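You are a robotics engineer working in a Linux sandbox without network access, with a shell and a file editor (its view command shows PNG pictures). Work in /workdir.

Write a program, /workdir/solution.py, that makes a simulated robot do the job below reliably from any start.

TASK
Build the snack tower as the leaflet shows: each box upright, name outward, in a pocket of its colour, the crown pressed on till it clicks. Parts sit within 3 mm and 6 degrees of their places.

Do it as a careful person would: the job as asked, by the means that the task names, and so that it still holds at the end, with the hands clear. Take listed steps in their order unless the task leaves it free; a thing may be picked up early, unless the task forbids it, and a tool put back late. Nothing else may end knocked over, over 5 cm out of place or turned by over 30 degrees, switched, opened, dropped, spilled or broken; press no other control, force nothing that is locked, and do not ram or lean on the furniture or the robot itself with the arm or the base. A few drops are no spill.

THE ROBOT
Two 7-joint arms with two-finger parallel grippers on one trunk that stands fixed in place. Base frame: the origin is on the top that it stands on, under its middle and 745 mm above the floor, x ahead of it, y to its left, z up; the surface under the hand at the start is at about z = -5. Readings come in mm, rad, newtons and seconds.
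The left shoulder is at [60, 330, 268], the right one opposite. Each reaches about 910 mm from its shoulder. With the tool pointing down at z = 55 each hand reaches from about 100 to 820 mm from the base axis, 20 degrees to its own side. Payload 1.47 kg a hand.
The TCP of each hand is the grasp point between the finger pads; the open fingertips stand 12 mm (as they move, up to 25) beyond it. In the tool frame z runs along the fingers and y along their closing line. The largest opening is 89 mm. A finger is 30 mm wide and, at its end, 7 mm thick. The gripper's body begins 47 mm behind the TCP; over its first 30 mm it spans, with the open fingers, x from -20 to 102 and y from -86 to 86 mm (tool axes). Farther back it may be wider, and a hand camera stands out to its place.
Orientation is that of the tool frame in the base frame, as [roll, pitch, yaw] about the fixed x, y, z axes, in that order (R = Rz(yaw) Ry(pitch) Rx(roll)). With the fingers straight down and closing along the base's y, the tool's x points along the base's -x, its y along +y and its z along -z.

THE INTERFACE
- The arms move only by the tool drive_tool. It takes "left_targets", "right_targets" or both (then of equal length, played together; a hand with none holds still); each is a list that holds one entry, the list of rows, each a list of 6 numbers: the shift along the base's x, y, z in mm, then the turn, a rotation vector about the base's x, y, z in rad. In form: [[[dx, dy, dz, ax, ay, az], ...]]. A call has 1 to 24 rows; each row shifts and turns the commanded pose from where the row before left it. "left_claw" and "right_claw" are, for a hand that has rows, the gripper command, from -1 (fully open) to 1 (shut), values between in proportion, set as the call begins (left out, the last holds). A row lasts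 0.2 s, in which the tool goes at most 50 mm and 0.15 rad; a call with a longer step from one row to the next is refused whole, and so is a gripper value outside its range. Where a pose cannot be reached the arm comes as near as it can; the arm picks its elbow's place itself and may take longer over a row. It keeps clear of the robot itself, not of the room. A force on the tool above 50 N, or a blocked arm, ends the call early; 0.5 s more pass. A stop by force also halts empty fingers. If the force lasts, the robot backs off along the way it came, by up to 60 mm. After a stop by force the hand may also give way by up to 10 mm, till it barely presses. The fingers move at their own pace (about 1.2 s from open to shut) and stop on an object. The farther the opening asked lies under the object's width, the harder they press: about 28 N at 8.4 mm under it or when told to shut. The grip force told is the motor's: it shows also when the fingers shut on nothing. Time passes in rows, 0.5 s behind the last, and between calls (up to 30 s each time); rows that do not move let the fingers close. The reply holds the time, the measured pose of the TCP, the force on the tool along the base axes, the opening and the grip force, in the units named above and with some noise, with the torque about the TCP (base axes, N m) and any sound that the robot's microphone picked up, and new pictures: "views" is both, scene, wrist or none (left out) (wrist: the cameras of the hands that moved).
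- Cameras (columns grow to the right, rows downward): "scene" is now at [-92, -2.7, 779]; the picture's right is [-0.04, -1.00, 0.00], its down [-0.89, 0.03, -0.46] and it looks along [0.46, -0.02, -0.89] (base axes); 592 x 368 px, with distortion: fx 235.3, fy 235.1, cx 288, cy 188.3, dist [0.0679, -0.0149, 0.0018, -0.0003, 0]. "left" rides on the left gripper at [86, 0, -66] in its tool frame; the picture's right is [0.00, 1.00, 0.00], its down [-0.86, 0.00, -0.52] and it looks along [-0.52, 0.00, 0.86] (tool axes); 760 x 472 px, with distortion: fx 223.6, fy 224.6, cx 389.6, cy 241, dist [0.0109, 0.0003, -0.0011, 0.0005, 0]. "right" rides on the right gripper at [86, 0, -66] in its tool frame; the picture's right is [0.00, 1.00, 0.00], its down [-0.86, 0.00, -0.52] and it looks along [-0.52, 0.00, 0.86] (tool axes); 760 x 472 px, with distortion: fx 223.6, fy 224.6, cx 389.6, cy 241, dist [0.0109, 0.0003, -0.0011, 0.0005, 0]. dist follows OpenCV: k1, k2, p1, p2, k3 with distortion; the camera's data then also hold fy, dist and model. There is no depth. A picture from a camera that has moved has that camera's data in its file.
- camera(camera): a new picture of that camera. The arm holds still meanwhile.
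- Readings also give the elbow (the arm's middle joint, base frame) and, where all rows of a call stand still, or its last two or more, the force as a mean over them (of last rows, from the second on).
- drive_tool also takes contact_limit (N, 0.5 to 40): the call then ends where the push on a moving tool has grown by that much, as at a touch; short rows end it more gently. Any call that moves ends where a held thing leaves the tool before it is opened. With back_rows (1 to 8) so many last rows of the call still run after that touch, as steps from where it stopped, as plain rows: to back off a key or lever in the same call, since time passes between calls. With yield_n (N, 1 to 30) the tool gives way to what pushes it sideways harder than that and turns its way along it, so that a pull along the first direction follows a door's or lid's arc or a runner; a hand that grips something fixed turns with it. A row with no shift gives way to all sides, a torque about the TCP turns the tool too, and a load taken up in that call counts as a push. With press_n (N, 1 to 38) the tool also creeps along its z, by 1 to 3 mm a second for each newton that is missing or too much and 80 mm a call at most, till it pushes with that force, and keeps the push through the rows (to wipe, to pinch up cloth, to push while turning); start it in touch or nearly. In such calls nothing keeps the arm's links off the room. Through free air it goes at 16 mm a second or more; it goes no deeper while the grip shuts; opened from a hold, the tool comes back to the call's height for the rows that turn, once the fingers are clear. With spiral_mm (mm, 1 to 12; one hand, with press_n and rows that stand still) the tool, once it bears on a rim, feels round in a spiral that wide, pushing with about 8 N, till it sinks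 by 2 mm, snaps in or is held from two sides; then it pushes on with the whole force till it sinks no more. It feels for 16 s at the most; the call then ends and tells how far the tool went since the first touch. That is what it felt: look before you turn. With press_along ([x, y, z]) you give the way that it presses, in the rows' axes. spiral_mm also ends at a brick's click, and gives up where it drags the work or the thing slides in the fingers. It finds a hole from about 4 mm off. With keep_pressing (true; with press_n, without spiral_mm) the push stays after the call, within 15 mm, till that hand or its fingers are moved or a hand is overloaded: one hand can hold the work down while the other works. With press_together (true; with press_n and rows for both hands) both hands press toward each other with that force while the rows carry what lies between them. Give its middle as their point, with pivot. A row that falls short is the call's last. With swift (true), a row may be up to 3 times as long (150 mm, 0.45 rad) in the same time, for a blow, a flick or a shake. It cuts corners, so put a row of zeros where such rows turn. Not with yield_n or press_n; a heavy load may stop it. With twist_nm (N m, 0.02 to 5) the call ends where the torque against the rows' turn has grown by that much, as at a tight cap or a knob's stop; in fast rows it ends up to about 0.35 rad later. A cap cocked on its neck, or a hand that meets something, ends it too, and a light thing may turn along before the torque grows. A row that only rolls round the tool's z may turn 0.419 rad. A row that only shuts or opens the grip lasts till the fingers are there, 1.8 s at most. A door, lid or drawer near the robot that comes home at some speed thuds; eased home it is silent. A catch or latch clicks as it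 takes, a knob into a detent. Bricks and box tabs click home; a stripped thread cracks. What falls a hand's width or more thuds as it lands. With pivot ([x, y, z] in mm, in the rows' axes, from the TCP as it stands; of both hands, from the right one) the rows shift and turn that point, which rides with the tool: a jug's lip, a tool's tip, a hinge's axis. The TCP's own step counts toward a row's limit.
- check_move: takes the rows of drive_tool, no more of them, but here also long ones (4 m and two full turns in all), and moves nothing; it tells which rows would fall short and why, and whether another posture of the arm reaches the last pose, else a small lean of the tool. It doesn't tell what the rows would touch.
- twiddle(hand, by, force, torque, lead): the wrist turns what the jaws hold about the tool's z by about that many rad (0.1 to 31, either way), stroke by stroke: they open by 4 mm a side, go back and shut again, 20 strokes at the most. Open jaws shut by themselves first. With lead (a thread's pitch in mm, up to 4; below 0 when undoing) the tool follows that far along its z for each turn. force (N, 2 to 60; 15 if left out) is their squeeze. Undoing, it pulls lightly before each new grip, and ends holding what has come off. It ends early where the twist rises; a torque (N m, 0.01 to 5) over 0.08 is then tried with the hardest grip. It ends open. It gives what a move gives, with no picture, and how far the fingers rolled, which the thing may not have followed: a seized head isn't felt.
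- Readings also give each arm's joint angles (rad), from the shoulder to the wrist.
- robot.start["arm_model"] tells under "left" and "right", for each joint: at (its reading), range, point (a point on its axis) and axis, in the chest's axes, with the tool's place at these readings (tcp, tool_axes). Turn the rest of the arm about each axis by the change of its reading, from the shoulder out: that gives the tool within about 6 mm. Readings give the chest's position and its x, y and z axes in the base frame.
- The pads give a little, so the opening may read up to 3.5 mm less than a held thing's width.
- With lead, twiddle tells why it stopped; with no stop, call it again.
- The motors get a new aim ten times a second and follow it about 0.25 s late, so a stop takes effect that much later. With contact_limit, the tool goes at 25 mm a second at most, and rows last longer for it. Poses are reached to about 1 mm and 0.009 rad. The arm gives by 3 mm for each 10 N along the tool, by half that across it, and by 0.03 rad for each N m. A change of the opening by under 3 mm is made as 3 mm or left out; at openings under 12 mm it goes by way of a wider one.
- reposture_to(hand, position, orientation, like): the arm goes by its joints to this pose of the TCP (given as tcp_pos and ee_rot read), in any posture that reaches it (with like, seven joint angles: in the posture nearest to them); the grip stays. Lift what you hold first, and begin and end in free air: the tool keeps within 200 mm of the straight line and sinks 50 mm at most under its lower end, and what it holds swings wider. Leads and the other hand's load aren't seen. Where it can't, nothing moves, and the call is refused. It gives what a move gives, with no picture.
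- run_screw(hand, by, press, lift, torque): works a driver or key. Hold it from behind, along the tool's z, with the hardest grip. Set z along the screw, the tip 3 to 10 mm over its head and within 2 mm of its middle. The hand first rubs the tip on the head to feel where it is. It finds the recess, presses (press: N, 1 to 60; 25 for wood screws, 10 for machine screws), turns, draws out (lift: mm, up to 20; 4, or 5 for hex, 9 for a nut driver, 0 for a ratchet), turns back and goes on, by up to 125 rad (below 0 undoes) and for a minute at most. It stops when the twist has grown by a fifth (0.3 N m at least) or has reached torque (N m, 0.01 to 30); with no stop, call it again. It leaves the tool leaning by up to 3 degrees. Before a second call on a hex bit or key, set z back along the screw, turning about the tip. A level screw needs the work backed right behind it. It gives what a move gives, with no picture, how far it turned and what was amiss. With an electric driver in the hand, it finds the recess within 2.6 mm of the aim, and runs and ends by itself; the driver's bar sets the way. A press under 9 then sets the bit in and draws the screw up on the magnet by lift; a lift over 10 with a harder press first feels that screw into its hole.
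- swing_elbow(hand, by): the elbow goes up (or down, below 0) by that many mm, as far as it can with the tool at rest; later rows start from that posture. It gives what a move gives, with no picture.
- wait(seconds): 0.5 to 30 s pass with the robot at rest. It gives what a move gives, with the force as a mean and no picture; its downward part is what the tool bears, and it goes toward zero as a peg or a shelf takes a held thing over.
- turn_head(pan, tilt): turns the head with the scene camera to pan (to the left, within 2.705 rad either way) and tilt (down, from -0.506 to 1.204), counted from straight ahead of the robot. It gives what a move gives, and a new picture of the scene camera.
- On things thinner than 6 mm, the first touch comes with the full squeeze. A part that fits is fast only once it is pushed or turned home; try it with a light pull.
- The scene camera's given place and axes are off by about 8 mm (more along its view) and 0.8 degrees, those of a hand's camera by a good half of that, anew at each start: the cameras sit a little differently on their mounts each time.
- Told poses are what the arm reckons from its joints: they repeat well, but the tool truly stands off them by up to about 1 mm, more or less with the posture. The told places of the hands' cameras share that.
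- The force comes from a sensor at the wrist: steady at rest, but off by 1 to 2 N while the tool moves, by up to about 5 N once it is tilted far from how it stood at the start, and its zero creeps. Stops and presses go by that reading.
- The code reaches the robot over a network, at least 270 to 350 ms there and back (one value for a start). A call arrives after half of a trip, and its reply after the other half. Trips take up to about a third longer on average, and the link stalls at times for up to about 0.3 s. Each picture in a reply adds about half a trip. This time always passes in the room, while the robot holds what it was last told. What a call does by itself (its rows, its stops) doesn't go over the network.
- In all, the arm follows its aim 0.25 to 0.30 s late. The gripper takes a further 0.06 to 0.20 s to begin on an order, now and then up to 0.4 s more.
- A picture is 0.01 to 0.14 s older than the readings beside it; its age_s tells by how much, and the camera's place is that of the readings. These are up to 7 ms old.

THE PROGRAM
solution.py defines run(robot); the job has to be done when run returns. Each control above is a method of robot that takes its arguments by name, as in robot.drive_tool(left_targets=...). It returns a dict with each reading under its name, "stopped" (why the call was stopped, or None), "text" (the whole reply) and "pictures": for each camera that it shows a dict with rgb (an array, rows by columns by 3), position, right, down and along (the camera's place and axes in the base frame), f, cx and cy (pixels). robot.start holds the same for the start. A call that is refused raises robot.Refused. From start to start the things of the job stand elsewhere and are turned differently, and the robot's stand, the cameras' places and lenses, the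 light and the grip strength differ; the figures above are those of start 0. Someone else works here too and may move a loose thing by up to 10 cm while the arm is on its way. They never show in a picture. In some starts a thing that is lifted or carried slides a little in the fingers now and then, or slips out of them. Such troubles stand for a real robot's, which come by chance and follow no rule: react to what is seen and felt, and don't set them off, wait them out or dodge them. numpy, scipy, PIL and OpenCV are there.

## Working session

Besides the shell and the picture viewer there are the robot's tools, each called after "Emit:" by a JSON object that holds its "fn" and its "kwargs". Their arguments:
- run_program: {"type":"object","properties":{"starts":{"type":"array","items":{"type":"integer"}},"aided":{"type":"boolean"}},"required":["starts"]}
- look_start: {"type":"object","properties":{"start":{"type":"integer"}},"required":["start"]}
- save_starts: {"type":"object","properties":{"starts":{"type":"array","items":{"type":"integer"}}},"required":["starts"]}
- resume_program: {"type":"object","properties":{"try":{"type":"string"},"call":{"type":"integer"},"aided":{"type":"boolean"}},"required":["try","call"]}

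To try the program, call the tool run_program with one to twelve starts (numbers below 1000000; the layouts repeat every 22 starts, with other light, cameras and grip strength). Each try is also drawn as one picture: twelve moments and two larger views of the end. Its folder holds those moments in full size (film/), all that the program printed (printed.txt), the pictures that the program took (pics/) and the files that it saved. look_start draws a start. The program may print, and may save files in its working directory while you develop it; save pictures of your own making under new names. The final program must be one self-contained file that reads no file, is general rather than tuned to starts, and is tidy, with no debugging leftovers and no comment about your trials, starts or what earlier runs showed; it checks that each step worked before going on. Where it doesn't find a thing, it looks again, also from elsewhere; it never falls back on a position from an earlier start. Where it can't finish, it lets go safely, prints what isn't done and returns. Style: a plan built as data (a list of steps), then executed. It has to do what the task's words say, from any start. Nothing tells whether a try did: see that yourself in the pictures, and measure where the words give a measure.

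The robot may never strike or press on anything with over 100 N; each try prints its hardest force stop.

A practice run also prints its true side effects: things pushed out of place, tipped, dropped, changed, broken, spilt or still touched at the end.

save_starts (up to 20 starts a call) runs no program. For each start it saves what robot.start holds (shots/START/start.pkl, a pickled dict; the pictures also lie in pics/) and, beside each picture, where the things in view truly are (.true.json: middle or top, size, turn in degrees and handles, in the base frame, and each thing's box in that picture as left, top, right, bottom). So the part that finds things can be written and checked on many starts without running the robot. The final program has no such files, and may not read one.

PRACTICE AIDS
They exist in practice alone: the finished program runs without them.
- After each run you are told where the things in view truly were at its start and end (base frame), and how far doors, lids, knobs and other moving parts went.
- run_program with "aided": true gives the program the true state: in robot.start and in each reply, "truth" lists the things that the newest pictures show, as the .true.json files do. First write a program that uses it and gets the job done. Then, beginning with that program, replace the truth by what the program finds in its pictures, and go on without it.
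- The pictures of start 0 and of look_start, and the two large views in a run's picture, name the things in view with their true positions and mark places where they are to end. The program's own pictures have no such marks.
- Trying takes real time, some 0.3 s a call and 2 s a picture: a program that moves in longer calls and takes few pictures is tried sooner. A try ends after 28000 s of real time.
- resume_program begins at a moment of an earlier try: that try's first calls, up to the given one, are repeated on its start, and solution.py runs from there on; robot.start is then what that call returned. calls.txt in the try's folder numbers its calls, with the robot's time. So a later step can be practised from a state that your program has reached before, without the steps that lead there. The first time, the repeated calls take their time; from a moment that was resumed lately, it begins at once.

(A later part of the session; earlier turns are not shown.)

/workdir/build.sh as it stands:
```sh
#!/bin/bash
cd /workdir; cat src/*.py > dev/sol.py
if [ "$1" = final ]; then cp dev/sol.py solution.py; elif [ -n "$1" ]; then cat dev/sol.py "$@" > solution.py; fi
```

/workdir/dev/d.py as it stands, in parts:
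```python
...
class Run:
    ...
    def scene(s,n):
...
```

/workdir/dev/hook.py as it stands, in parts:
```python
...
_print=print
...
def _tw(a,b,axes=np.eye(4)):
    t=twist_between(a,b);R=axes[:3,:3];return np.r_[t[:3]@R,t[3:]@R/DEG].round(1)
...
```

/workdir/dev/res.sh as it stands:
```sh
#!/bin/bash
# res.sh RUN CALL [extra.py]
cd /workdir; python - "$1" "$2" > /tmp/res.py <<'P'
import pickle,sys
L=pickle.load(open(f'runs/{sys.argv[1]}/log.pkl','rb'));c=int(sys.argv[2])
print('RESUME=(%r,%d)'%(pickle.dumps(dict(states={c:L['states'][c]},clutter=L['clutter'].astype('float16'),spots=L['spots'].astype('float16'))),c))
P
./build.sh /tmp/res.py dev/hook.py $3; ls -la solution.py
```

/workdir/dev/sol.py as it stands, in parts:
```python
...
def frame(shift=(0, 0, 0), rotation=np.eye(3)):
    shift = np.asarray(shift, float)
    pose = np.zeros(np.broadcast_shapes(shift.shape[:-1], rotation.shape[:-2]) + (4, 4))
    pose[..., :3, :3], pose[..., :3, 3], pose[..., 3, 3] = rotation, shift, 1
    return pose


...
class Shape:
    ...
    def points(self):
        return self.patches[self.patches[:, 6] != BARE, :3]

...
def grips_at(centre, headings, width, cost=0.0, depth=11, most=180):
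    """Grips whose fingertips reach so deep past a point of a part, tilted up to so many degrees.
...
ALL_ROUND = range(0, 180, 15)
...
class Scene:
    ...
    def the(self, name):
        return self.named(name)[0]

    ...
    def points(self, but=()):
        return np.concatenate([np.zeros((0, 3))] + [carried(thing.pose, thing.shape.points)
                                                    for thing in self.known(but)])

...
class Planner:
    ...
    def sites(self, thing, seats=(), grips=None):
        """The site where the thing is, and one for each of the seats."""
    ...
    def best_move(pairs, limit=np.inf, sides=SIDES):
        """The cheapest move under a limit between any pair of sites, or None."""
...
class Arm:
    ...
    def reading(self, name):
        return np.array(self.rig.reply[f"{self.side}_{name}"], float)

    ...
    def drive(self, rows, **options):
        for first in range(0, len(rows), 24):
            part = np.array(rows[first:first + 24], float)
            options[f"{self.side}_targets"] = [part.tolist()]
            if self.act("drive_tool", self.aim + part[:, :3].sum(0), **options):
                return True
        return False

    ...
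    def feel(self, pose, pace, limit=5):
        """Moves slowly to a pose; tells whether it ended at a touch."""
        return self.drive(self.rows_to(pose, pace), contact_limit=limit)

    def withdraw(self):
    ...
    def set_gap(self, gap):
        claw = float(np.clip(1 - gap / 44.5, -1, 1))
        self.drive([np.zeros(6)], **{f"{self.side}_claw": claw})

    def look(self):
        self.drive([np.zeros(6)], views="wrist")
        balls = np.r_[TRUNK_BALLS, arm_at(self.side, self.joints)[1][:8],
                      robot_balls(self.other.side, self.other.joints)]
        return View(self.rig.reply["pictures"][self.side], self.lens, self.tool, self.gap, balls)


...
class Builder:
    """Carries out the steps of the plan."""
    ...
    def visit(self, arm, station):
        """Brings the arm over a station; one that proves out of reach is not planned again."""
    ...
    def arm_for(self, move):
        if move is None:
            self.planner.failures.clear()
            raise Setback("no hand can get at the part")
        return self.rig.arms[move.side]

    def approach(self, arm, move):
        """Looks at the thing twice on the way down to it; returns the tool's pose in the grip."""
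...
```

Emit:
{"fn": "run_program", "kwargs": {"starts": [13,17,19,21,27,29,30,38,33,31], "aided": true}}

```text
start 13: the program ran to its end; ended at 1482 s after 676 calls; force stops 0; side effects: none; picture: runs/025_start13/film.png
truly, at the start (base frame, mm): tower base middle [342.0, -83.0, 15.0], turned -92.0 degrees; tower drum middle [423.0, 197.0, 47.0], turned -21.0 degrees; upper tier middle [475.0, -290.0, 41.0], turned -89.0 degrees; wafer snack box middle [534.0, -88.0, 37.0], turned -72.0 degrees; cracker snack box middle [314.0, 208.0, 37.0], turned -10.0 degrees; wafer snack box middle [210.0, -28.0, 37.0], turned 65.0 degrees; cracker snack box middle [526.0, 108.0, 37.0], turned -176.0 degrees; wafer snack box middle [96.0, 128.0, 37.0], turned 170.0 degrees; cracker snack box middle [260.0, 105.0, 37.0], turned -160.0 degrees; wafer snack box middle [344.0, 93.0, 37.0], turned 25.0 degrees; cracker snack box middle [195.0, 151.0, 37.0], turned -79.0 degrees; coconut snack box middle [233.0, 212.0, 31.0], turned -17.0 degrees; coconut snack box middle [402.0, 88.0, 31.0], turned 117.0 degrees; coconut snack box middle [439.0, 271.0, 31.0], turned -70.0 degrees; coconut snack box middle [551.0, 247.0, 31.0], turned 114.0 degrees; large ribbon hoop middle [248.0, -325.0, 19.0], turned -79.0 degrees
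truly, at the end (base frame, mm): tower base middle [343.0, -83.0, 15.0], turned -92.0 degrees; tower drum middle [343.0, -83.0, 61.0], turned -92.0 degrees; upper tier middle [343.0, -83.0, 134.0], turned 178.0 degrees; wafer snack box middle [344.0, -15.0, 51.0], turned 178.0 degrees; cracker snack box middle [293.0, -129.0, 51.0], turned -47.0 degrees; wafer snack box middle [340.0, -151.0, 51.0], turned -2.0 degrees; cracker snack box middle [296.0, -33.0, 51.0], turned -138.0 degrees; wafer snack box middle [274.0, -81.0, 51.0], turned -92.0 degrees; cracker snack box middle [390.0, -133.0, 51.0], turned 43.0 degrees; wafer snack box middle [411.0, -85.0, 51.0], turned 88.0 degrees; cracker snack box middle [393.0, -36.0, 51.0], turned 133.0 degrees; coconut snack box middle [306.0, -82.0, 129.0], turned -93.0 degrees; coconut snack box middle [380.0, -84.0, 129.0], turned 88.0 degrees; coconut snack box middle [345.0, -47.0, 129.0], turned 178.0 degrees; coconut snack box middle [342.0, -120.0, 129.0], turned -3.0 degrees; large ribbon hoop middle [337.0, -83.0, 49.0], turned -92.0 degrees
inspect base: a green box is out of its seat x2 | fit crown: a part is no longer where it was x1
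The tower is built.
END real 1431 cpu 113 sim 1481 calls 676 pics 172

start 17: the program ran to its end; ended at 1168 s after 547 calls; force stops 0; side effects: none; picture: runs/025_start17/film.png
truly, at the start (base frame, mm): tower base middle [318.0, -302.0, 9.0], turned 107.0 degrees; tower drum middle [496.0, -271.0, 42.0], turned 2.0 degrees; upper tier middle [573.0, -414.0, 35.0], turned -75.0 degrees; wafer snack box middle [477.0, -145.0, 31.0], turned -121.0 degrees; cracker snack box middle [416.0, -84.0, 31.0], turned -89.0 degrees; wafer snack box middle [286.0, -16.0, 31.0], turned -51.0 degrees; cracker snack box middle [91.0, 75.0, 31.0], turned 171.0 degrees; wafer snack box middle [242.0, 36.0, 31.0], turned 44.0 degrees; cracker snack box middle [470.0, -44.0, 31.0], turned 67.0 degrees; wafer snack box middle [68.0, -103.0, 31.0], turned -122.0 degrees; cracker snack box middle [531.0, -196.0, 31.0], turned 19.0 degrees; coconut snack box middle [142.0, -187.0, 25.0], turned -103.0 degrees; coconut snack box middle [262.0, -108.0, 25.0], turned 80.0 degrees; coconut snack box middle [543.0, -121.0, 25.0], turned -139.0 degrees; coconut snack box middle [329.0, -121.0, 25.0], turned -90.0 degrees; large ribbon hoop middle [405.0, -530.0, 13.0], turned -78.0 degrees
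truly, at the end (base frame, mm): tower base middle [319.0, -302.0, 9.0], turned 107.0 degrees; tower drum middle [319.0, -302.0, 56.0], turned 17.0 degrees; upper tier middle [319.0, -303.0, 128.0], turned -73.0 degrees; wafer snack box middle [299.0, -237.0, 45.0], turned -163.0 degrees; cracker snack box middle [378.0, -334.0, 45.0], turned 62.0 degrees; wafer snack box middle [339.0, -367.0, 45.0], turned 17.0 degrees; cracker snack box middle [286.0, -362.0, 45.0], turned -28.0 degrees; wafer snack box middle [384.0, -282.0, 45.0], turned 108.0 degrees; cracker snack box middle [259.0, -271.0, 45.0], turned -118.0 degrees; wafer snack box middle [254.0, -321.0, 45.0], turned -73.0 degrees; cracker snack box middle [351.0, -243.0, 45.0], turned 151.0 degrees; coconut snack box middle [308.0, -267.0, 123.0], turned -163.0 degrees; coconut snack box middle [354.0, -292.0, 123.0], turned 107.0 degrees; coconut snack box middle [284.0, -314.0, 123.0], turned -73.0 degrees; coconut snack box middle [330.0, -338.0, 123.0], turned 17.0 degrees; large ribbon hoop middle [317.0, -298.0, 43.0], turned -164.0 degrees
The tower is built.
END real 1150 cpu 89 sim 1167 calls 547 pics 141

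start 19: the program ran to its end; ended at 2248 s after 1167 calls; force stops 0; side effects: none; picture: runs/025_start19/film.png
truly, at the start (base frame, mm): tower base middle [335.0, -1.0, 13.0], turned -82.0 degrees; tower drum middle [504.0, 128.0, 45.0], turned 3.0 degrees; upper tier middle [522.0, -189.0, 38.0], turned -87.0 degrees; wafer snack box middle [136.0, 71.0, 35.0], turned 82.0 degrees; cracker snack box middle [380.0, 166.0, 35.0], turned -104.0 degrees; wafer snack box middle [225.0, 225.0, 35.0], turned -100.0 degrees; cracker snack box middle [85.0, 148.0, 35.0], turned 20.0 degrees; wafer snack box middle [409.0, 295.0, 35.0], turned 171.0 degrees; cracker snack box middle [169.0, -48.0, 35.0], turned -78.0 degrees; wafer snack box middle [257.0, 145.0, 35.0], turned 137.0 degrees; cracker snack box middle [305.0, 319.0, 35.0], turned -3.0 degrees; coconut snack box middle [237.0, 301.0, 28.0], turned 106.0 degrees; coconut snack box middle [426.0, 366.0, 28.0], turned 131.0 degrees; coconut snack box middle [524.0, 22.0, 28.0], turned -127.0 degrees; coconut snack box middle [278.0, 219.0, 28.0], turned 54.0 degrees; large ribbon hoop middle [304.0, -245.0, 16.0], turned -86.0 degrees
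truly, at the end (base frame, mm): tower base middle [338.0, -3.0, 13.0], turned -82.0 degrees; tower drum middle [338.0, -3.0, 59.0], turned -172.0 degrees; upper tier middle [338.0, -3.0, 131.0], turned 8.0 degrees; wafer snack box middle [405.0, 6.0, 49.0], turned 98.0 degrees; cracker snack box middle [393.0, -43.0, 49.0], turned 53.0 degrees; wafer snack box middle [328.0, 65.0, 49.0], turned -172.0 degrees; cracker snack box middle [378.0, 52.0, 49.0], turned 146.0 degrees; wafer snack box middle [348.0, -71.0, 49.0], turned 8.0 degrees; cracker snack box middle [297.0, -56.0, 49.0], turned -37.0 degrees; wafer snack box middle [271.0, -12.0, 49.0], turned -82.0 degrees; cracker snack box middle [284.0, 38.0, 49.0], turned -128.0 degrees; coconut snack box middle [334.0, 33.0, 126.0], turned -172.0 degrees; coconut snack box middle [344.0, -39.0, 126.0], turned 8.0 degrees; coconut snack box middle [374.0, 3.0, 126.0], turned 98.0 degrees; coconut snack box middle [302.0, -8.0, 126.0], turned -82.0 degrees; large ribbon hoop middle [335.0, -3.0, 46.0], turned -74.0 degrees
press crown: the crown did not click x20
Not done: press crown, fit topper, inspect crown
END real 2434 cpu 115 sim 2247 calls 1167 pics 227

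start 21: the program ran to its end; ended at 1171 s after 545 calls; force stops 0; side effects: none; picture: runs/025_start21/film.png
truly, at the start (base frame, mm): tower base middle [332.0, -25.0, 12.0], turned -83.0 degrees; tower drum middle [309.0, 151.0, 45.0], turned 61.0 degrees; upper tier middle [482.0, -203.0, 38.0], turned -79.0 degrees; wafer snack box middle [99.0, 12.0, 34.0], turned -5.0 degrees; cracker snack box middle [447.0, 149.0, 34.0], turned 178.0 degrees; wafer snack box middle [379.0, 321.0, 34.0], turned -100.0 degrees; cracker snack box middle [268.0, 234.0, 34.0], turned -86.0 degrees; wafer snack box middle [466.0, -10.0, 34.0], turned 118.0 degrees; cracker snack box middle [193.0, 30.0, 34.0], turned 102.0 degrees; wafer snack box middle [473.0, 73.0, 34.0], turned 98.0 degrees; cracker snack box middle [58.0, 134.0, 34.0], turned -166.0 degrees; coconut snack box middle [236.0, 152.0, 28.0], turned 106.0 degrees; coconut snack box middle [382.0, 259.0, 28.0], turned 27.0 degrees; coconut snack box middle [481.0, 342.0, 28.0], turned -63.0 degrees; coconut snack box middle [313.0, 353.0, 28.0], turned -5.0 degrees; large ribbon hoop middle [241.0, -278.0, 16.0], turned -141.0 degrees
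truly, at the end (base frame, mm): tower base middle [332.0, -25.0, 12.0], turned -83.0 degrees; tower drum middle [332.0, -25.0, 59.0], turned 7.0 degrees; upper tier middle [333.0, -25.0, 131.0], turned -173.0 degrees; wafer snack box middle [324.0, 42.0, 48.0], turned -173.0 degrees; cracker snack box middle [279.0, 16.0, 48.0], turned -128.0 degrees; wafer snack box middle [264.0, -32.0, 48.0], turned -83.0 degrees; cracker snack box middle [385.0, -67.0, 48.0], turned 52.0 degrees; wafer snack box middle [340.0, -93.0, 48.0], turned 7.0 degrees; cracker snack box middle [290.0, -78.0, 48.0], turned -38.0 degrees; wafer snack box middle [400.0, -17.0, 48.0], turned 97.0 degrees; cracker snack box middle [374.0, 29.0, 48.0], turned 142.0 degrees; coconut snack box middle [296.0, -30.0, 126.0], turned -83.0 degrees; coconut snack box middle [369.0, -21.0, 126.0], turned 97.0 degrees; coconut snack box middle [329.0, 11.0, 126.0], turned -173.0 degrees; coconut snack box middle [337.0, -61.0, 126.0], turned 7.0 degrees; large ribbon hoop middle [328.0, -25.0, 46.0], turned -84.0 degrees
The tower is built.
END real 1157 cpu 91 sim 1170 calls 545 pics 139

start 27: the program ran to its end; ended at 1136 s after 541 calls; force stops 0; side effects: none; picture: runs/025_start27/film.png
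truly, at the start (base frame, mm): tower base middle [326.0, -403.0, 12.0], turned 5.0 degrees; tower drum middle [466.0, -353.0, 45.0], turned 178.0 degrees; upper tier middle [541.0, -558.0, 38.0], turned -84.0 degrees; cracker snack box middle [544.0, -44.0, 35.0], turned -35.0 degrees; wafer snack box middle [532.0, -290.0, 35.0], turned -31.0 degrees; cracker snack box middle [154.0, -67.0, 35.0], turned 129.0 degrees; wafer snack box middle [332.0, -87.0, 35.0], turned 76.0 degrees; cracker snack box middle [168.0, -244.0, 35.0], turned 127.0 degrees; wafer snack box middle [274.0, -80.0, 35.0], turned 26.0 degrees; cracker snack box middle [471.0, -193.0, 35.0], turned 15.0 degrees; coconut snack box middle [285.0, -256.0, 28.0], turned 114.0 degrees; coconut snack box middle [382.0, -203.0, 28.0], turned 46.0 degrees; coconut snack box middle [471.0, -258.0, 28.0], turned 97.0 degrees; coconut snack box middle [112.0, -169.0, 28.0], turned -45.0 degrees; large ribbon hoop middle [314.0, -610.0, 16.0], turned -82.0 degrees; small ribbon hoop middle [526.0, -707.0, 12.0], turned -78.0 degrees
truly, at the end (base frame, mm): tower base middle [326.0, -403.0, 12.0], turned 5.0 degrees; tower drum middle [326.0, -403.0, 59.0], turned 5.0 degrees; upper tier middle [326.0, -403.0, 131.0], turned 95.0 degrees; wafer snack box middle [258.0, -409.0, 49.0], turned -85.0 degrees; cracker snack box middle [378.0, -447.0, 49.0], turned 50.0 degrees; wafer snack box middle [394.0, -397.0, 49.0], turned 95.0 degrees; cracker snack box middle [274.0, -359.0, 49.0], turned -130.0 degrees; wafer snack box middle [320.0, -336.0, 49.0], turned -175.0 degrees; cracker snack box middle [282.0, -456.0, 49.0], turned -40.0 degrees; wafer snack box middle [333.0, -471.0, 49.0], turned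 5.0 degrees; cracker snack box middle [369.0, -351.0, 49.0], turned 140.0 degrees; coconut snack box middle [363.0, -399.0, 126.0], turned 95.0 degrees; coconut snack box middle [324.0, -367.0, 126.0], turned -175.0 degrees; coconut snack box middle [330.0, -440.0, 126.0], turned 5.0 degrees; coconut snack box middle [290.0, -407.0, 126.0], turned -85.0 degrees; large ribbon hoop middle [320.0, -403.0, 46.0], turned -85.0 degrees
fit green box: the green box slipped out of the hand x1 | fit small hoop: the small hoop stands otherwise than it did x1
The tower is built.
END real 1118 cpu 90 sim 1135 calls 541 pics 147

start 29: the simulator could not run this start; take another

start 30: the program ran to its end; ended at 1283 s after 611 calls; force stops 0; side effects: none; picture: runs/025_start30/film.png
truly, at the start (base frame, mm): tower base middle [273.0, -227.0, 11.0], turned -102.0 degrees; tower drum middle [421.0, 80.0, 44.0], turned 52.0 degrees; upper tier middle [430.0, -446.0, 37.0], turned -99.0 degrees; wafer snack box middle [142.0, -58.0, 34.0], turned 124.0 degrees; cracker snack box middle [495.0, 105.0, 34.0], turned -106.0 degrees; wafer snack box middle [153.0, -128.0, 34.0], turned 107.0 degrees; cracker snack box middle [125.0, 14.0, 34.0], turned -173.0 degrees; wafer snack box middle [431.0, -312.0, 34.0], turned -148.0 degrees; cracker snack box middle [412.0, -201.0, 34.0], turned 60.0 degrees; wafer snack box middle [423.0, -33.0, 34.0], turned 53.0 degrees; cracker snack box middle [220.0, -77.0, 34.0], turned 37.0 degrees; coconut snack box middle [265.0, 9.0, 27.0], turned 67.0 degrees; coconut snack box middle [219.0, 42.0, 27.0], turned 55.0 degrees; coconut snack box middle [416.0, -108.0, 27.0], turned 43.0 degrees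; coconut snack box middle [202.0, 186.0, 27.0], turned -127.0 degrees; large ribbon hoop middle [209.0, -453.0, 15.0], turned -98.0 degrees
truly, at the end (base frame, mm): tower base middle [273.0, -227.0, 11.0], turned -102.0 degrees; tower drum middle [273.0, -228.0, 58.0], turned 78.0 degrees; upper tier middle [273.0, -228.0, 130.0], turned -102.0 degrees; wafer snack box middle [340.0, -241.0, 48.0], turned 77.0 degrees; cracker snack box middle [310.0, -285.0, 48.0], turned 33.0 degrees; wafer snack box middle [287.0, -160.0, 48.0], turned 167.0 degrees; cracker snack box middle [216.0, -263.0, 48.0], turned -57.0 degrees; wafer snack box middle [207.0, -213.0, 48.0], turned -102.0 degrees; cracker snack box middle [236.0, -171.0, 48.0], turned -147.0 degrees; wafer snack box middle [259.0, -294.0, 48.0], turned -13.0 degrees; cracker snack box middle [330.0, -191.0, 48.0], turned 123.0 degrees; coconut snack box middle [282.0, -192.0, 125.0], turned 168.0 degrees; coconut snack box middle [266.0, -264.0, 125.0], turned -13.0 degrees; coconut snack box middle [238.0, -220.0, 125.0], turned -102.0 degrees; coconut snack box middle [309.0, -235.0, 125.0], turned 78.0 degrees; large ribbon hoop middle [272.0, -234.0, 45.0], turned -13.0 degrees
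fit green box: the green box slipped out of the hand x1 | press crown: the crown did not click x1
The tower is built.
END real 1308 cpu 114 sim 1283 calls 611 pics 153

start 38: the program ran to its end; ended at 1228 s after 570 calls; force stops 0; side effects: none; picture: runs/025_start38/film.png
truly, at the start (base frame, mm): tower base middle [298.0, -111.0, 15.0], turned -87.0 degrees; tower drum middle [443.0, 14.0, 48.0], turned -81.0 degrees; upper tier middle [475.0, -284.0, 41.0], turned -82.0 degrees; wafer snack box middle [77.0, -85.0, 37.0], turned -16.0 degrees; cracker snack box middle [366.0, 248.0, 37.0], turned 96.0 degrees; wafer snack box middle [262.0, 161.0, 37.0], turned 70.0 degrees; cracker snack box middle [429.0, 142.0, 37.0], turned 84.0 degrees; wafer snack box middle [436.0, 205.0, 37.0], turned -148.0 degrees; cracker snack box middle [262.0, 88.0, 37.0], turned 110.0 degrees; wafer snack box middle [467.0, -153.0, 37.0], turned -16.0 degrees; cracker snack box middle [203.0, 88.0, 37.0], turned 168.0 degrees; coconut snack box middle [298.0, 243.0, 31.0], turned 110.0 degrees; coconut snack box middle [358.0, 52.0, 31.0], turned -55.0 degrees; coconut snack box middle [161.0, -155.0, 31.0], turned -16.0 degrees; coconut snack box middle [606.0, 191.0, 31.0], turned -9.0 degrees; large ribbon hoop middle [289.0, -331.0, 19.0], turned -83.0 degrees
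truly, at the end (base frame, mm): tower base middle [294.0, -116.0, 15.0], turned -87.0 degrees; tower drum middle [295.0, -116.0, 62.0], turned -87.0 degrees; upper tier middle [295.0, -116.0, 134.0], turned -177.0 degrees; wafer snack box middle [362.0, -113.0, 51.0], turned 93.0 degrees; cracker snack box middle [340.0, -66.0, 51.0], turned 138.0 degrees; wafer snack box middle [291.0, -49.0, 51.0], turned -177.0 degrees; cracker snack box middle [250.0, -167.0, 51.0], turned -42.0 degrees; wafer snack box middle [299.0, -185.0, 51.0], turned 4.0 degrees; cracker snack box middle [243.0, -71.0, 51.0], turned -131.0 degrees; wafer snack box middle [227.0, -120.0, 51.0], turned -87.0 degrees; cracker snack box middle [346.0, -161.0, 51.0], turned 48.0 degrees; coconut snack box middle [332.0, -114.0, 129.0], turned 94.0 degrees; coconut snack box middle [258.0, -119.0, 129.0], turned -87.0 degrees; coconut snack box middle [296.0, -153.0, 129.0], turned 3.0 degrees; coconut snack box middle [293.0, -80.0, 129.0], turned -177.0 degrees; large ribbon hoop middle [288.0, -116.0, 49.0], turned -87.0 degrees
The tower is built.
END real 1236 cpu 125 sim 1227 calls 570 pics 143

start 33: the program ran to its end; ended at 1364 s after 641 calls; force stops 0; side effects: none; picture: runs/025_start33/film.png
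truly, at the start (base frame, mm): tower base middle [334.0, -9.0, 13.0], turned -79.0 degrees; tower drum middle [274.0, 124.0, 45.0], turned 104.0 degrees; upper tier middle [525.0, -149.0, 39.0], turned -76.0 degrees; wafer snack box middle [300.0, 213.0, 35.0], turned -39.0 degrees; cracker snack box middle [66.0, 110.0, 35.0], turned 37.0 degrees; wafer snack box middle [345.0, 351.0, 35.0], turned -156.0 degrees; cracker snack box middle [203.0, -95.0, 35.0], turned 101.0 degrees; wafer snack box middle [515.0, 29.0, 35.0], turned 69.0 degrees; cracker snack box middle [161.0, 10.0, 35.0], turned -88.0 degrees; wafer snack box middle [303.0, 283.0, 35.0], turned 35.0 degrees; cracker snack box middle [382.0, 443.0, 35.0], turned 123.0 degrees; coconut snack box middle [225.0, 241.0, 29.0], turned 16.0 degrees; coconut snack box middle [365.0, 139.0, 29.0], turned -65.0 degrees; coconut snack box middle [228.0, 369.0, 29.0], turned 34.0 degrees; coconut snack box middle [249.0, 193.0, 29.0], turned 115.0 degrees; large ribbon hoop middle [337.0, -221.0, 17.0], turned -83.0 degrees
truly, at the end (base frame, mm): tower base middle [335.0, -9.0, 13.0], turned -79.0 degrees; tower drum middle [335.0, -10.0, 59.0], turned 11.0 degrees; upper tier middle [335.0, -10.0, 132.0], turned -169.0 degrees; wafer snack box middle [348.0, -77.0, 49.0], turned 11.0 degrees; cracker snack box middle [373.0, 46.0, 49.0], turned 146.0 degrees; wafer snack box middle [323.0, 57.0, 49.0], turned -170.0 degrees; cracker snack box middle [390.0, -48.0, 49.0], turned 56.0 degrees; wafer snack box middle [401.0, 2.0, 49.0], turned 101.0 degrees; cracker snack box middle [296.0, -66.0, 49.0], turned -35.0 degrees; wafer snack box middle [268.0, -22.0, 49.0], turned -80.0 degrees; cracker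 snack box middle [278.0, 29.0, 49.0], turned -123.0 degrees; coconut snack box middle [371.0, -3.0, 127.0], turned 101.0 degrees; coconut snack box middle [299.0, -16.0, 127.0], turned -79.0 degrees; coconut snack box middle [329.0, 26.0, 127.0], turned -170.0 degrees; coconut snack box middle [342.0, -46.0, 127.0], turned 11.0 degrees; large ribbon hoop middle [327.0, -10.0, 47.0], turned -79.0 degrees
inspect base: a green box is out of its seat x2
The tower is built.
END real 1349 cpu 98 sim 1363 calls 641 pics 165

start 31: the program ran to its end; ended at 1287 s after 599 calls; force stops 0; side effects: none; picture: runs/025_start31/film.png
truly, at the start (base frame, mm): tower base middle [267.0, -334.0, 11.0], turned -5.0 degrees; tower drum middle [462.0, -349.0, 43.0], turned -175.0 degrees; upper tier middle [445.0, -539.0, 37.0], turned -94.0 degrees; wafer snack box middle [373.0, -39.0, 33.0], turned 138.0 degrees; cracker snack box middle [465.0, -119.0, 33.0], turned -31.0 degrees; wafer snack box middle [289.0, -34.0, 33.0], turned -9.0 degrees; cracker snack box middle [138.0, 18.0, 33.0], turned 153.0 degrees; wafer snack box middle [261.0, -86.0, 33.0], turned 107.0 degrees; cracker snack box middle [150.0, -157.0, 33.0], turned 55.0 degrees; wafer snack box middle [487.0, -189.0, 33.0], turned 166.0 degrees; cracker snack box middle [458.0, -56.0, 33.0], turned -114.0 degrees; coconut snack box middle [135.0, -222.0, 27.0], turned -125.0 degrees; coconut snack box middle [295.0, 30.0, 27.0], turned 44.0 degrees; coconut snack box middle [68.0, -109.0, 27.0], turned -132.0 degrees; coconut snack box middle [483.0, -266.0, 27.0], turned -6.0 degrees; large ribbon hoop middle [48.0, -520.0, 15.0], turned 179.0 degrees
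truly, at the end (base frame, mm): tower base middle [282.0, -335.0, 11.0], turned -5.0 degrees; tower drum middle [283.0, -334.0, 57.0], turned -5.0 degrees; upper tier middle [283.0, -334.0, 130.0], turned 85.0 degrees; wafer snack box middle [277.0, -403.0, 47.0], turned -5.0 degrees; cracker snack box middle [326.0, -387.0, 47.0], turned 41.0 degrees; wafer snack box middle [214.0, -328.0, 47.0], turned -95.0 degrees; cracker snack box middle [231.0, -378.0, 47.0], turned -50.0 degrees; wafer snack box middle [288.0, -266.0, 47.0], turned 175.0 degrees; cracker snack box middle [334.0, -291.0, 47.0], turned 130.0 degrees; wafer snack box middle [350.0, -341.0, 47.0], turned 85.0 degrees; cracker snack box middle [239.0, -283.0, 47.0], turned -140.0 degrees; coconut snack box middle [247.0, -330.0, 125.0], turned -95.0 degrees; coconut snack box middle [279.0, -370.0, 125.0], turned -5.0 degrees; coconut snack box middle [286.0, -297.0, 125.0], turned 174.0 degrees; coconut snack box middle [319.0, -337.0, 125.0], turned 85.0 degrees; large ribbon hoop middle [282.0, -340.0, 45.0], turned -5.0 degrees
fit large hoop: the large hoop stands otherwise than it did x1
The tower is built.
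END real 1312 cpu 157 sim 1286 calls 599 pics 155
```

```bash
cd /workdir; awk '/fit crown/{f=1} f' runs/025_start19/trace.txt | cut -c1-190 | head -70; echo; awk '/fit crown/{f=1} f' runs/025_start30/trace.txt | cut -c1-190 | head -48
```

```text
STEP call 467 t1000 fit crown
MOVE call 467 t1000 crown right 0 c2 w38 g0 lean 0/0 [ 340.6 -392.4   -4.2] [336.7  -0.5 161.2]
   track crown [125] OK m1.82 q1.08 s1.17 w1236 n55 [ 0.2  0.2 -0.1 -0.  -0.   0. ]
   track crown [126] OK m1.59 q1.10 s0.94 w2790 n55 [ 0.2  0.2 -0.6  0.   0.   0. ]
   feel (5,) False [ 0.3  0.1  0.8 -0.2 -0.2  0.1] [0.2 0.9 0.2]
   held gap 35.6 F 27.2 [0.1 0.  0.8 0.  0.  0. ]
   track crown [127] OK m1.78 q1.10 s1.12 w3913 n55 [ 0.1  0.   0.2 -0.1  0.4  0. ]
   track tier [127] OK m1.40 q0.80 s0.92 w4798 n648 [-0.5 -0.   1.3  0.  -0.  -0. ] off [ 0.4  0.5 -1.9  0.   0.  -1.5]
   feel (5,) False [ 0.3  0.4  0.4 -0.1 -0.2  0.3] [ 0.6  1.  -0.2]
   track crown [128] OK m1.81 q1.10 s1.15 w3871 n55 [-0.  -0.  -0.1 -0.   0.  -0. ]
   track tier [128] OK m1.40 q0.85 s0.88 w10090 n492 [ 0.1 -0.2 -1.2  0.  -0.   0.9] off [ 0.2  0.3 -0.7  0.   0.  -2.5]
   feel (1.2, 3) False [ 0.   0.4  0.2 -0.2  0.4 -0.1] [ 0.4  1.  -0.1]
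   feel (2, 4) True [ 0.2  0.7  5.6 -0.1 -0.2 -0.1] [-0.1  0.6  0.7]
   track tier [129] OK m1.36 q0.78 s0.89 w4364 n534 [-0.3  0.5  1.3 -0.   0.  -0.5] off [ 0.6  0.8 -2.   0.   0.  -2. ]
   track crown [129] OK m1.75 q1.07 s1.11 w1212 n55 [-0.1  0.1 -0.7  0.  -0.   0. ]
STEP call 487 t1041 press crown
   track tier [130] OK m1.43 q0.86 s0.91 w5089 n605 [ 0.4 -1.   0.  -0.  -0.  -0.5] off [ 0.1 -0.2 -2.   0.   0.  -1.5]
   track tier [131] OK m1.49 q0.94 s0.93 w9739 n576 [ 0.4  0.1 -1.3 -0.  -0.   0.3] off [-0.2 -0.1 -0.6  0.   0.  -1.9]
   feel (5,) True [-0.2 -0.6  4.9  0.1 -0.2  0.3] [-0.2  0.2  0.5]
!! press crown: the crown did not click
   track base [132, 133, 134] OK m1.29 q0.78 s0.82 w18141 n1491 [-0.  -0.   0.4 -0.  -0.  -0.1]
   track tier [135] OK m1.42 q0.86 s0.91 w5009 n608 [-0.7 -0.1  0.4 -0.  -0.  -0.8] off [ 0.5 -0.2 -1.   0.   0.  -1. ]
   track tier [136] OK m1.44 q0.87 s0.91 w8759 n577 [-0.1  0.1 -0.8  0.   0.   0.3] off [ 0.6 -0.1 -0.1  0.   0.  -1.3]
   feel (5,) True [ 0.  -0.1  4.8  0.2 -0.3 -0. ] [-0.1  0.4  0.2]
!! press crown: the crown did not click
   POSTURE 550 [0.09, -0.0, 0.31, 1.63, 0.15, 1.58, 1.43] [-0.19, -0.0, 0.58, 1.63, 0.15, 1.58, 1.43]
   track base [137, 138, 139] OK m1.27 q0.78 s0.80 w18538 n1312 [ 0.5  0.  -0.2  0.  -0.  -0. ]
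   track tier [140] OK m1.37 q0.78 s0.91 w5120 n606 [ 0.4  0.2  1.4  0.   0.  -0.7] off [ 0.2  0.2 -1.5  0.   0.  -0.6]
   track tier [141] OK m1.42 q0.86 s0.90 w8803 n577 [ 0.3 -0.  -1.2 -0.  -0.  -0.1] off [-0.1  0.1 -0.3  0.   0.  -0.5]
   feel (5,) True [ 0.1 -0.2  4.7  0.2  0.  -0. ] [-0.2  0.3  0.4]
!! press crown: the crown did not click
   track base [142, 143, 144] OK m1.30 q0.80 s0.82 w17666 n1512 [-0.1 -0.3  0.2  0.   0.   0.1]
   track tier [145] OK m1.43 q0.86 s0.92 w5158 n608 [-0.5 -0.1  0.7  0.   0.  -0.6] off [ 0.4  0.  -1.   0.   0.   0. ]
   track tier [146] OK m1.49 q0.95 s0.92 w9616 n578 [ 0.  -0.2 -0.6  0.   0.   0.2] off [ 0.4 -0.1 -0.4  0.   0.  -0.1]
   feel (5,) True [ 0.8  0.1  5.   0.3 -0.3  0.1] [-0.3  0.2  0.4]
!! press crown: the crown did not click
   track base [147, 148, 149] OK m1.26 q0.78 s0.79 w19408 n1361 [-0.2  0.1  0.2 -0.   0.  -0.1]
   track tier [150] OK m1.41 q0.80 s0.92 w4814 n608 [ 0.3  0.   0.5 -0.  -0.  -0.4] off [ 0.1 -0.1 -0.9  0.   0.   0.3]
   track tier [151] OK m1.44 q0.89 s0.91 w9318 n579 [-0.4 -0.1 -0.7 -0.  -0.   0.3] off [ 0.4 -0.2 -0.2  0.   0.  -0. ]
   feel (5,) True [ 0.2  0.5  4.9  0.1 -0.2  0.2] [-0.1  0.   0.1]
!! press crown: the crown did not click
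   track base [152, 153, 154] OK m1.20 q0.72 s0.77 w19082 n1359 [-0.2  0.2 -0.4  0.  -0.  -0.1]
   track tier [155] OK m1.38 q0.82 s0.89 w4909 n610 [-0.1  0.1  1.  -0.   0.  -0. ] off [ 0.5 -0.1 -1.2  0.   0.   0. ]
   track tier [156] OK m1.45 q0.92 s0.90 w9368 n577 [ 0.1 -0.2 -0.7 -0.   0.   0.3] off [ 0.3 -0.3 -0.5  0.   0.  -0.3]
   feel (5,) True [ 0.1 -0.2  4.9 -0.3  0.   0. ] [0.  0.2 0.1]
!! press crown: the crown did not click
   track base [157, 158, 159] OK m1.23 q0.77 s0.77 w20025 n1323 [ 0.1 -0.  -0.1  0.   0.   0.3]
   track tier [160] OK m1.44 q0.87 s0.92 w4827 n607 [-0.   0.1  0.7 -0.  -0.  -0.6] off [ 0.3 -0.2 -1.1  0.   0.   0.3]
   track tier [161] OK m1.44 q0.91 s0.89 w9463 n578 [-0.1  0.1 -0.7  0.  -0.   0.3] off [ 0.4 -0.1 -0.4  0.   0.  -0.1]
   feel (5,) True [-0.2  0.2  4.7  0.1 -0.2  0.2] [0.2 0.4 0. ]
!! press crown: the crown did not click
   track base [162, 163, 164] OK m1.21 q0.71 s0.78 w18447 n1529 [-0.   0.2  0.1  0.  -0.  -0.1]
   POSTURE 728 [-0.52, -0.02, 0.67, 1.67, -0.17, 1.63, -0.25] [-0.03, -0.01, 0.18, 1.67, -0.18, 1.64, -0.25]
   track tier [165] OK m1.35 q0.76 s0.90 w4767 n609 [ 0.2  0.1  1.   0.   0.  -0.2] off [ 0.2  0.  -1.4  0.   0.   0.2]
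   track tier [166] OK m1.46 q0.94 s0.90 w9251 n577 [-0.2 -0.4 -1.1  0.   0.   0.2] off [ 0.5 -0.4 -0.3  0.   0.   0. ]
   feel (5,) True [ 0.4  0.1  4.8 -0.2  0.1  0. ] [0.2 0.  0.4]
!! press crown: the crown did not click
   track base [167, 168, 169] OK m1.23 q0.71 s0.81 w18365 n1508 [ 0.2 -0.1  0.1  0.  -0.   0. ]
   track tier [170] OK m1.32 q0.71 s0.89 w4864 n610 [ 0.2  0.4  0.8 -0.   0.  -0.1] off [ 0.2  0.  -1.1  0.   0.   0.1]
   track tier [171] OK m1.47 q0.92 s0.91 w8788 n575 [-0.2  0.2 -0.8 -0.   0.   0.3] off [ 0.4  0.2 -0.3  0.   0.  -0.2]
   feel (5,) True [-0.1 -0.2  4.6  0.2 -0.3  0.3] [-0.2  0.1  0.9]
!! press crown: the crown did not click
   track base [172, 173, 174] OK m1.21 q0.70 s0.79 w18965 n1529 [ 0.   0.4 -0.1  0.   0.  -0.1]
   track tier [175] OK m1.41 q0.85 s0.90 w4716 n609 [-0.2 -0.2  1.  -0.   0.  -0. ] off [ 0.6 -0.  -1.3  0.   0.  -0.2]
   track tier [176] OK m1.46 q0.91 s0.91 w9254 n575 [ 0.1 -0.2 -0.9 -0.  -0.   0. ] off [ 0.5 -0.2 -0.4  0.   0.  -0.2]
   feel (5,) True [ 0.2 -0.4  4.8  0.  -0.   0. ] [ 0.  -0.1  0.4]
!! press crown: the crown did not click
   track base [177, 178, 179] OK m1.24 q0.74 s0.79 w18010 n1520 [ 0.2  0.1  0.3  0.  -0.   0.1]
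   track tier [180] OK m1.43 q0.88 s0.90 w4688 n609 [-0.   0.3  0.6  0.   0.  -0.2] off [ 0.5  0.1 -1.   0.   0.  -0. ]
   track tier [181] OK m1.44 q0.91 s0.90 w9239 n575 [ 0.1 -0.1 -0.9 -0.  -0.   0. ] off [ 0.5 -0.  -0.   0.   0.  -0. ]

STEP call 494 t1058 fit crown
MOVE call 494 t1058 crown right 90 c11 w38 g0 lean 15/15 [  35.2 -456.6   -4.5] [ 273.4 -226.1  160.5]
   track crown [132] OK m1.83 q1.09 s1.17 w1403 n55 [-0.  -0.1 -0.   0.   0.   0. ]
   track crown [133] OK m1.75 q1.10 s1.10 w3000 n55 [ 0.3  0.1 -0.  -0.  -0.  -0. ]
   feel (5,) False [-0.2  0.4 -0.1  0.   0.1 -0. ] [0.9 1.3 0.1]
   held gap 35.9 F 18.0 [ 0.2  0.  -0.   0.   0.   0. ]
   track crown [134] OK m1.76 q1.10 s1.10 w3241 n55 [-0.   0.1  0.   0.1 -0.3 -0.1]
   track tier [134] OK m1.46 q0.85 s0.95 w5812 n650 [-0.   0.1  1.1  0.1  0.   0.3] off [ 0.2  0.7 -1.9 -0.   0.   0.6]
   feel (5,) False [ 0.3 -0.6 -0.9 -0.1 -0.2 -0.2] [0.7 1.3 0.2]
   track crown [135] OK m1.79 q1.11 s1.13 w3639 n55 [-0.4  0.  -0.1  0.  -0.2 -0. ]
   track tier [135] OK m1.39 q0.88 s0.86 w13906 n474 [-0.2 -0.1 -0.6 -0.  -0.  -0.1] off [ 0.2  0.8 -1.3 -0.   0.   0.7]
   feel (1.2, 3) False [ 0.3 -0.4 -1.3 -0.1  0.1 -0. ] [0.9 1.1 0.1]
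   feel (2, 4) True [ 0.4 -0.5  6.1 -0.2  0.1 -0. ] [0.5 1.2 1. ]
   track tier [136] OK m1.48 q0.86 s0.96 w5052 n536 [ 0.4  0.1  0.5 -0.   0.  -0.1] off [ 0.3  0.5 -1.9 -0.   0.   0.7]
   track crown [136] OK m1.78 q1.06 s1.15 w1374 n55 [-0.3 -0.  -0.8  0.  -0.   0. ]
STEP call 514 t1097 press crown
   track tier [137] OK m1.32 q0.84 s0.81 w4496 n602 [-0.6  0.4  0.8  0.  -0.   0. ] off [-0.2  1.1 -2.7 -0.   0.   0.7]
   track tier [138] OK m1.38 q0.92 s0.83 w8132 n569 [ 0.4 -0.3 -0.6  0.   0.  -0.2] off [ 0.2  0.8 -2.  -0.   0.   0.9]
   feel (5,) True [-0.6  0.3  5.5  0.   0.   0.2] [0.1 0.2 1.1]
!! press crown: the crown did not click
   track base [139, 140, 141] OK m1.33 q0.79 s0.86 w18198 n1508 [ 0.4  0.2  0.4 -0.  -0.  -0. ]
   track tier [142] OK m1.33 q0.85 s0.82 w4363 n595 [ 0.1  0.2  0.2 -0.   0.   0.5] off [-0.1  0.7 -2.2 -0.   0.   0.4]
   track tier [143] OK m1.39 q0.94 s0.82 w8267 n565 [ 0.4 -0.2 -0.6 -0.   0.  -0.2] off [ 0.1  0.3 -1.6 -0.   0.   0.6]
   feel (5,) True [ 0.1 -0.   5.5  0.1  0.1 -0.1] [0.1 0.4 0.7]
   call 574 drive_tool None snap
STEP call 575 t1202 fit topper
MOVE call 575 t1202 topper left 0 c0 w5 g0 lean 2/0 [352.7 -12.7   8.2] [ 273.1 -226.6  174.1]
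   track topper [144] OK m0.73 q-0.57 s1.07 w9 n38 [-0.   0.2  0.  -0.2 -0.1  0.1]
   track topper [145] OK m0.99 q-0.17 s1.09 w11 n38 [-0.1 -0.3 -0.   0.4  0.1 -0.1]
   feel (5,) False [ 0.  -0.7 -0.2  0.1  0.  -0.2] [-0.2  0.3  0.5]
   held gap 5.1 F 26.2 [ 0.6  0.  -0.1  0.   0.   0. ]
   track topper [146] OK m1.39 q0.19 s1.28 w4 n42 [-1.9 -0.1 -0.   0.1 -1.4  0.2]
   track crown [146] OK m1.82 q1.04 s1.20 w704 n55 [-0.1 -0.6 -0.2  0.   0.   0. ] off [-0.5 -0.   1.   0.   0.  -0.2]
   feel (5,) False [-0.5  1.1  0.3 -0.4 -0.4  0.2] [-0.2 -0.5 -0.1]
   track topper [147] OK m1.33 q0.32 s1.14 w6 n42 [ 1.5  0.2 -1.2 -0.2  1.7 -0.1]
   track crown [147] OK m1.77 q1.08 s1.13 w1367 n44 [-0.  -0.5 -0.2  0.   0.   0. ] off [-1.  -0.1  1.2  0.   0.  -0.2]
   feel (1.2, 3) False [-0.5  1.   1.2 -0.1 -0.3  0.1] [0.4 0.  0.4]
   feel (2, 4) True [-0.4  0.4 16.4 -0.1 -0.3  0.1] [ 0.2 -0.2  1. ]
   track topper [148] OK m1.36 q0.33 s1.17 w6 n43 [ 3.6  0.1 -0.2 -0.   3.  -0.1]
   track crown [148] OK m1.73 q1.08 s1.08 w1404 n38 [ 0.  -0.  -0.2  0.   0.   0. ] off [-1.  -0.   1.4  0.   0.  -0.2]
   feel (1.2, 3) False [-0.4  0.8  0.1 -0.1  0.   0. ] [0.  0.1 0.5]
   feel (2, 4) False [-0.4  0.4 -0.4 -0.1  0.   0. ] [ 0.4 -0.1  0.3]
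   track crown [149] OK m1.71 q1.04 s1.08 w613 n39 [ 0.2  0.7 -0.3  0.   0.   0. ] off [-0.4  0.2  1.7  0.   0.  -0.2]
   track topper [149] OK m0.34 q-1.33 s1.14 w11 n43 [ 0.1  0.4  0.  -1.4 -0.4  0.1]
STEP call 600 t1252 inspect crown
   track base [150, 151, 152] OK m1.27 q0.67 s0.87 w8567 n1418 [ 0.1 -0.1 -0.5 -0.   0.  -0. ]
   track tier [150, 151, 152] OK m1.42 q0.88 s0.89 w12598 n1785 [-0.2  0.6 -0.4 -0.1 -0.3  0.3] off [ 0.2 -0.4 -1.2 -0.2  0.3  0.2]
   track crown [150, 151, 152] OK m1.68 q1.19 s0.97 w3902 n386 [-1.1 -0.5  1.6  1.6 -2.6 -0.7] off [-0.3  1.1  0.1  3.3  0.2  0.2]
```

View /workdir/runs/025_start19/film.png

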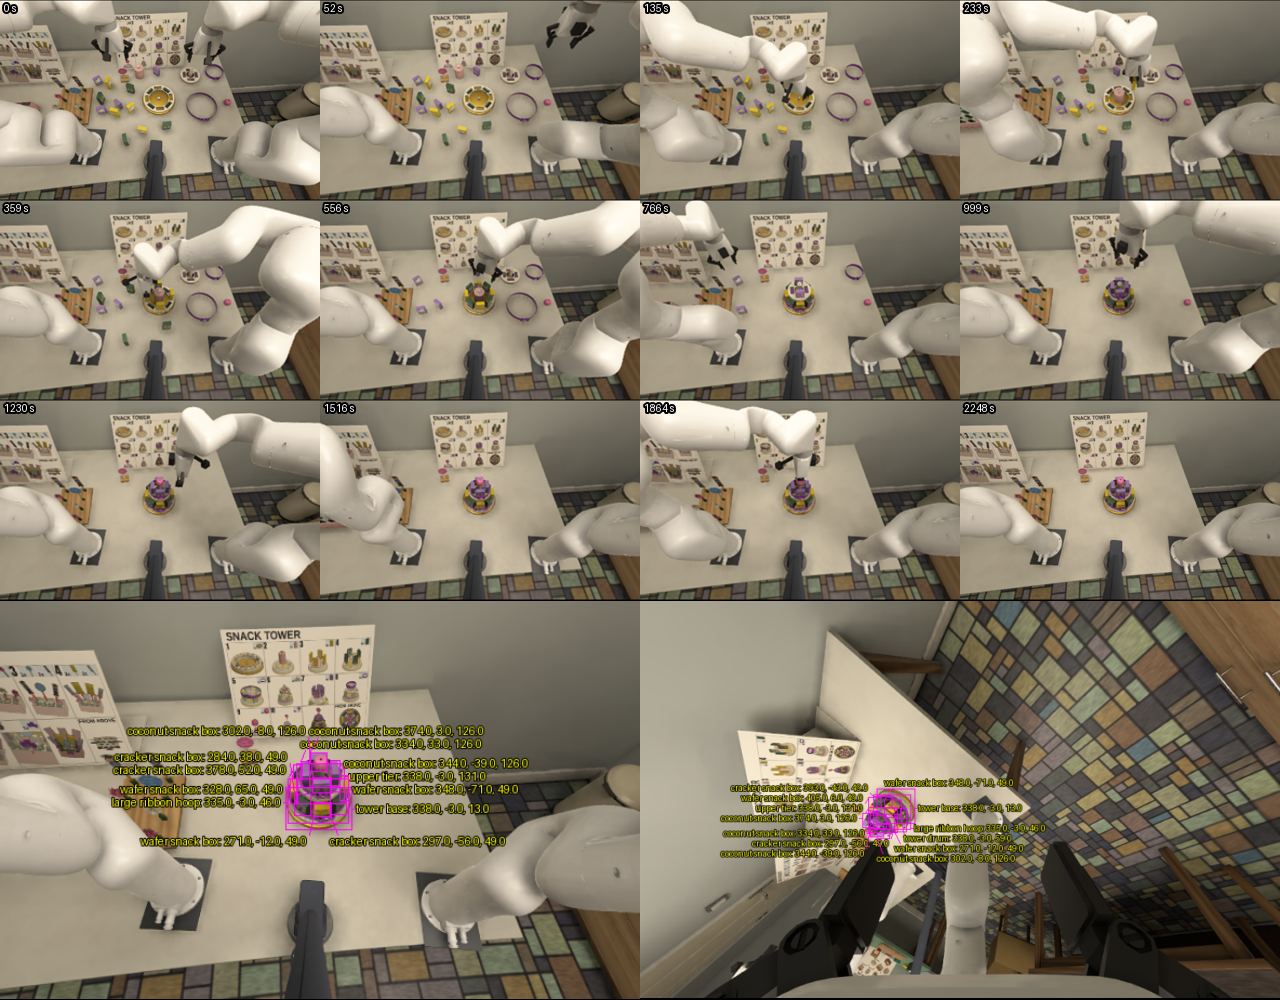

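```bash
cd /workdir && ls runs/025_start19 | head; sed -n '487,516p' runs/025_start19/calls.txt | cut -c1-200; for r in runs/02[2-5]_*; do echo -n "$r: "; awk '/STEP.*press crown/{c=$3} /snap/{print $2-c}' $r/trace.txt | tr '\n' ' '; grep "MOVE.*crown" $r/trace.txt | cut -d' ' -f5-6 | tr '\n' ' '; echo; done
```

```text
calls.txt
film
film.png
log.pkl
pics
printed.txt
solution.py
trace.txt
487 1041.8 s drive_tool
488 1043.9 s drive_tool
489 1046.7 s reposture_to
490 1049.7 s reposture_to
491 1053.6 s reposture_to
492 1055.5 s reposture_to
493 1055.8 s check_move
494 1056.8 s drive_tool
495 1058.5 s drive_tool
496 1059.6 s drive_tool
497 1062.7 s drive_tool
498 1063.7 s drive_tool
499 1064.8 s drive_tool
500 1065.8 s drive_tool
501 1066.8 s drive_tool
502 1067.9 s drive_tool
503 1068.9 s drive_tool
504 1070.0 s drive_tool
505 1071.0 s drive_tool
506 1072.1 s drive_tool
507 1073.1 s drive_tool
508 1074.2 s drive_tool
509 1075.2 s drive_tool
510 1076.2 s drive_tool
511 1077.3 s drive_tool
512 1079.5 s drive_tool
513 1082.5 s reposture_to
514 1085.3 s reposture_to
515 1089.1 s reposture_to
516 1091.2 s reposture_to
runs/022_start12: 19 crown right 
runs/022_start14: 16 crown right 
runs/022_start16: 
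runs/022_start18: 22 crown right 
runs/022_start2: 20 crown right 
runs/022_start20: 
runs/022_start4: 
runs/022_start5: 16 crown right 
runs/022_start7: 
runs/022_start8: 
runs/023_start4: 19 crown right crown right 
runs/024_start20: 16 crown left 
runs/025_start13: 17 crown left crown left 
runs/025_start17: 20 crown right 
runs/025_start19: crown right 
runs/025_start21: 21 crown right 
runs/025_start27: 14 crown right 
runs/025_start30: 60 crown right 
runs/025_start31: 16 crown right 
runs/025_start33: 15 crown left 
runs/025_start38: 16 crown right 
```

```bash
cd /workdir && cat > /tmp/x.py <<'E'
def _press(self, step):
    thing = self.scene.the(step.part)
    top = thing.shape.points[:, 2].max()
    site, _ = self.planner.sites(thing, grips=grips_at(top * Z, ALL_ROUND, 0, depth=-4, most=0))
    move = self.planner.best_move([(site, site)])
    arm = self.arm_for(move)
    arm.set_gap(0)
    with self.visit(arm, move.pick):
        arm.feel(frame(-8 * Z) @ self.approach(arm, move), 5)
        rest = arm.reading("ft_force")[2];t0=arm.tool
        for k in range(26):
            if self.rig.clicked or arm.reading("ft_force")[2] - rest > 42:
                break
            arm.drive([np.r_[-1.3 * Z, 0, 0, 0]])
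            _print(k,_tw(t0,arm.tool),arm.reading('ft_force'),arm.reading('moment').round(2).tolist(),arm.gap,self.rig.reply.get('heard'))
        arm.look()
        arm.withdraw()
    raise RuntimeError('end')
Builder.press=_press
E
dev/res.sh 025_start19 487 /tmp/x.py
```

```text
-rw-r--r-- 1 agent agent 345910 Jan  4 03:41 solution.py
```

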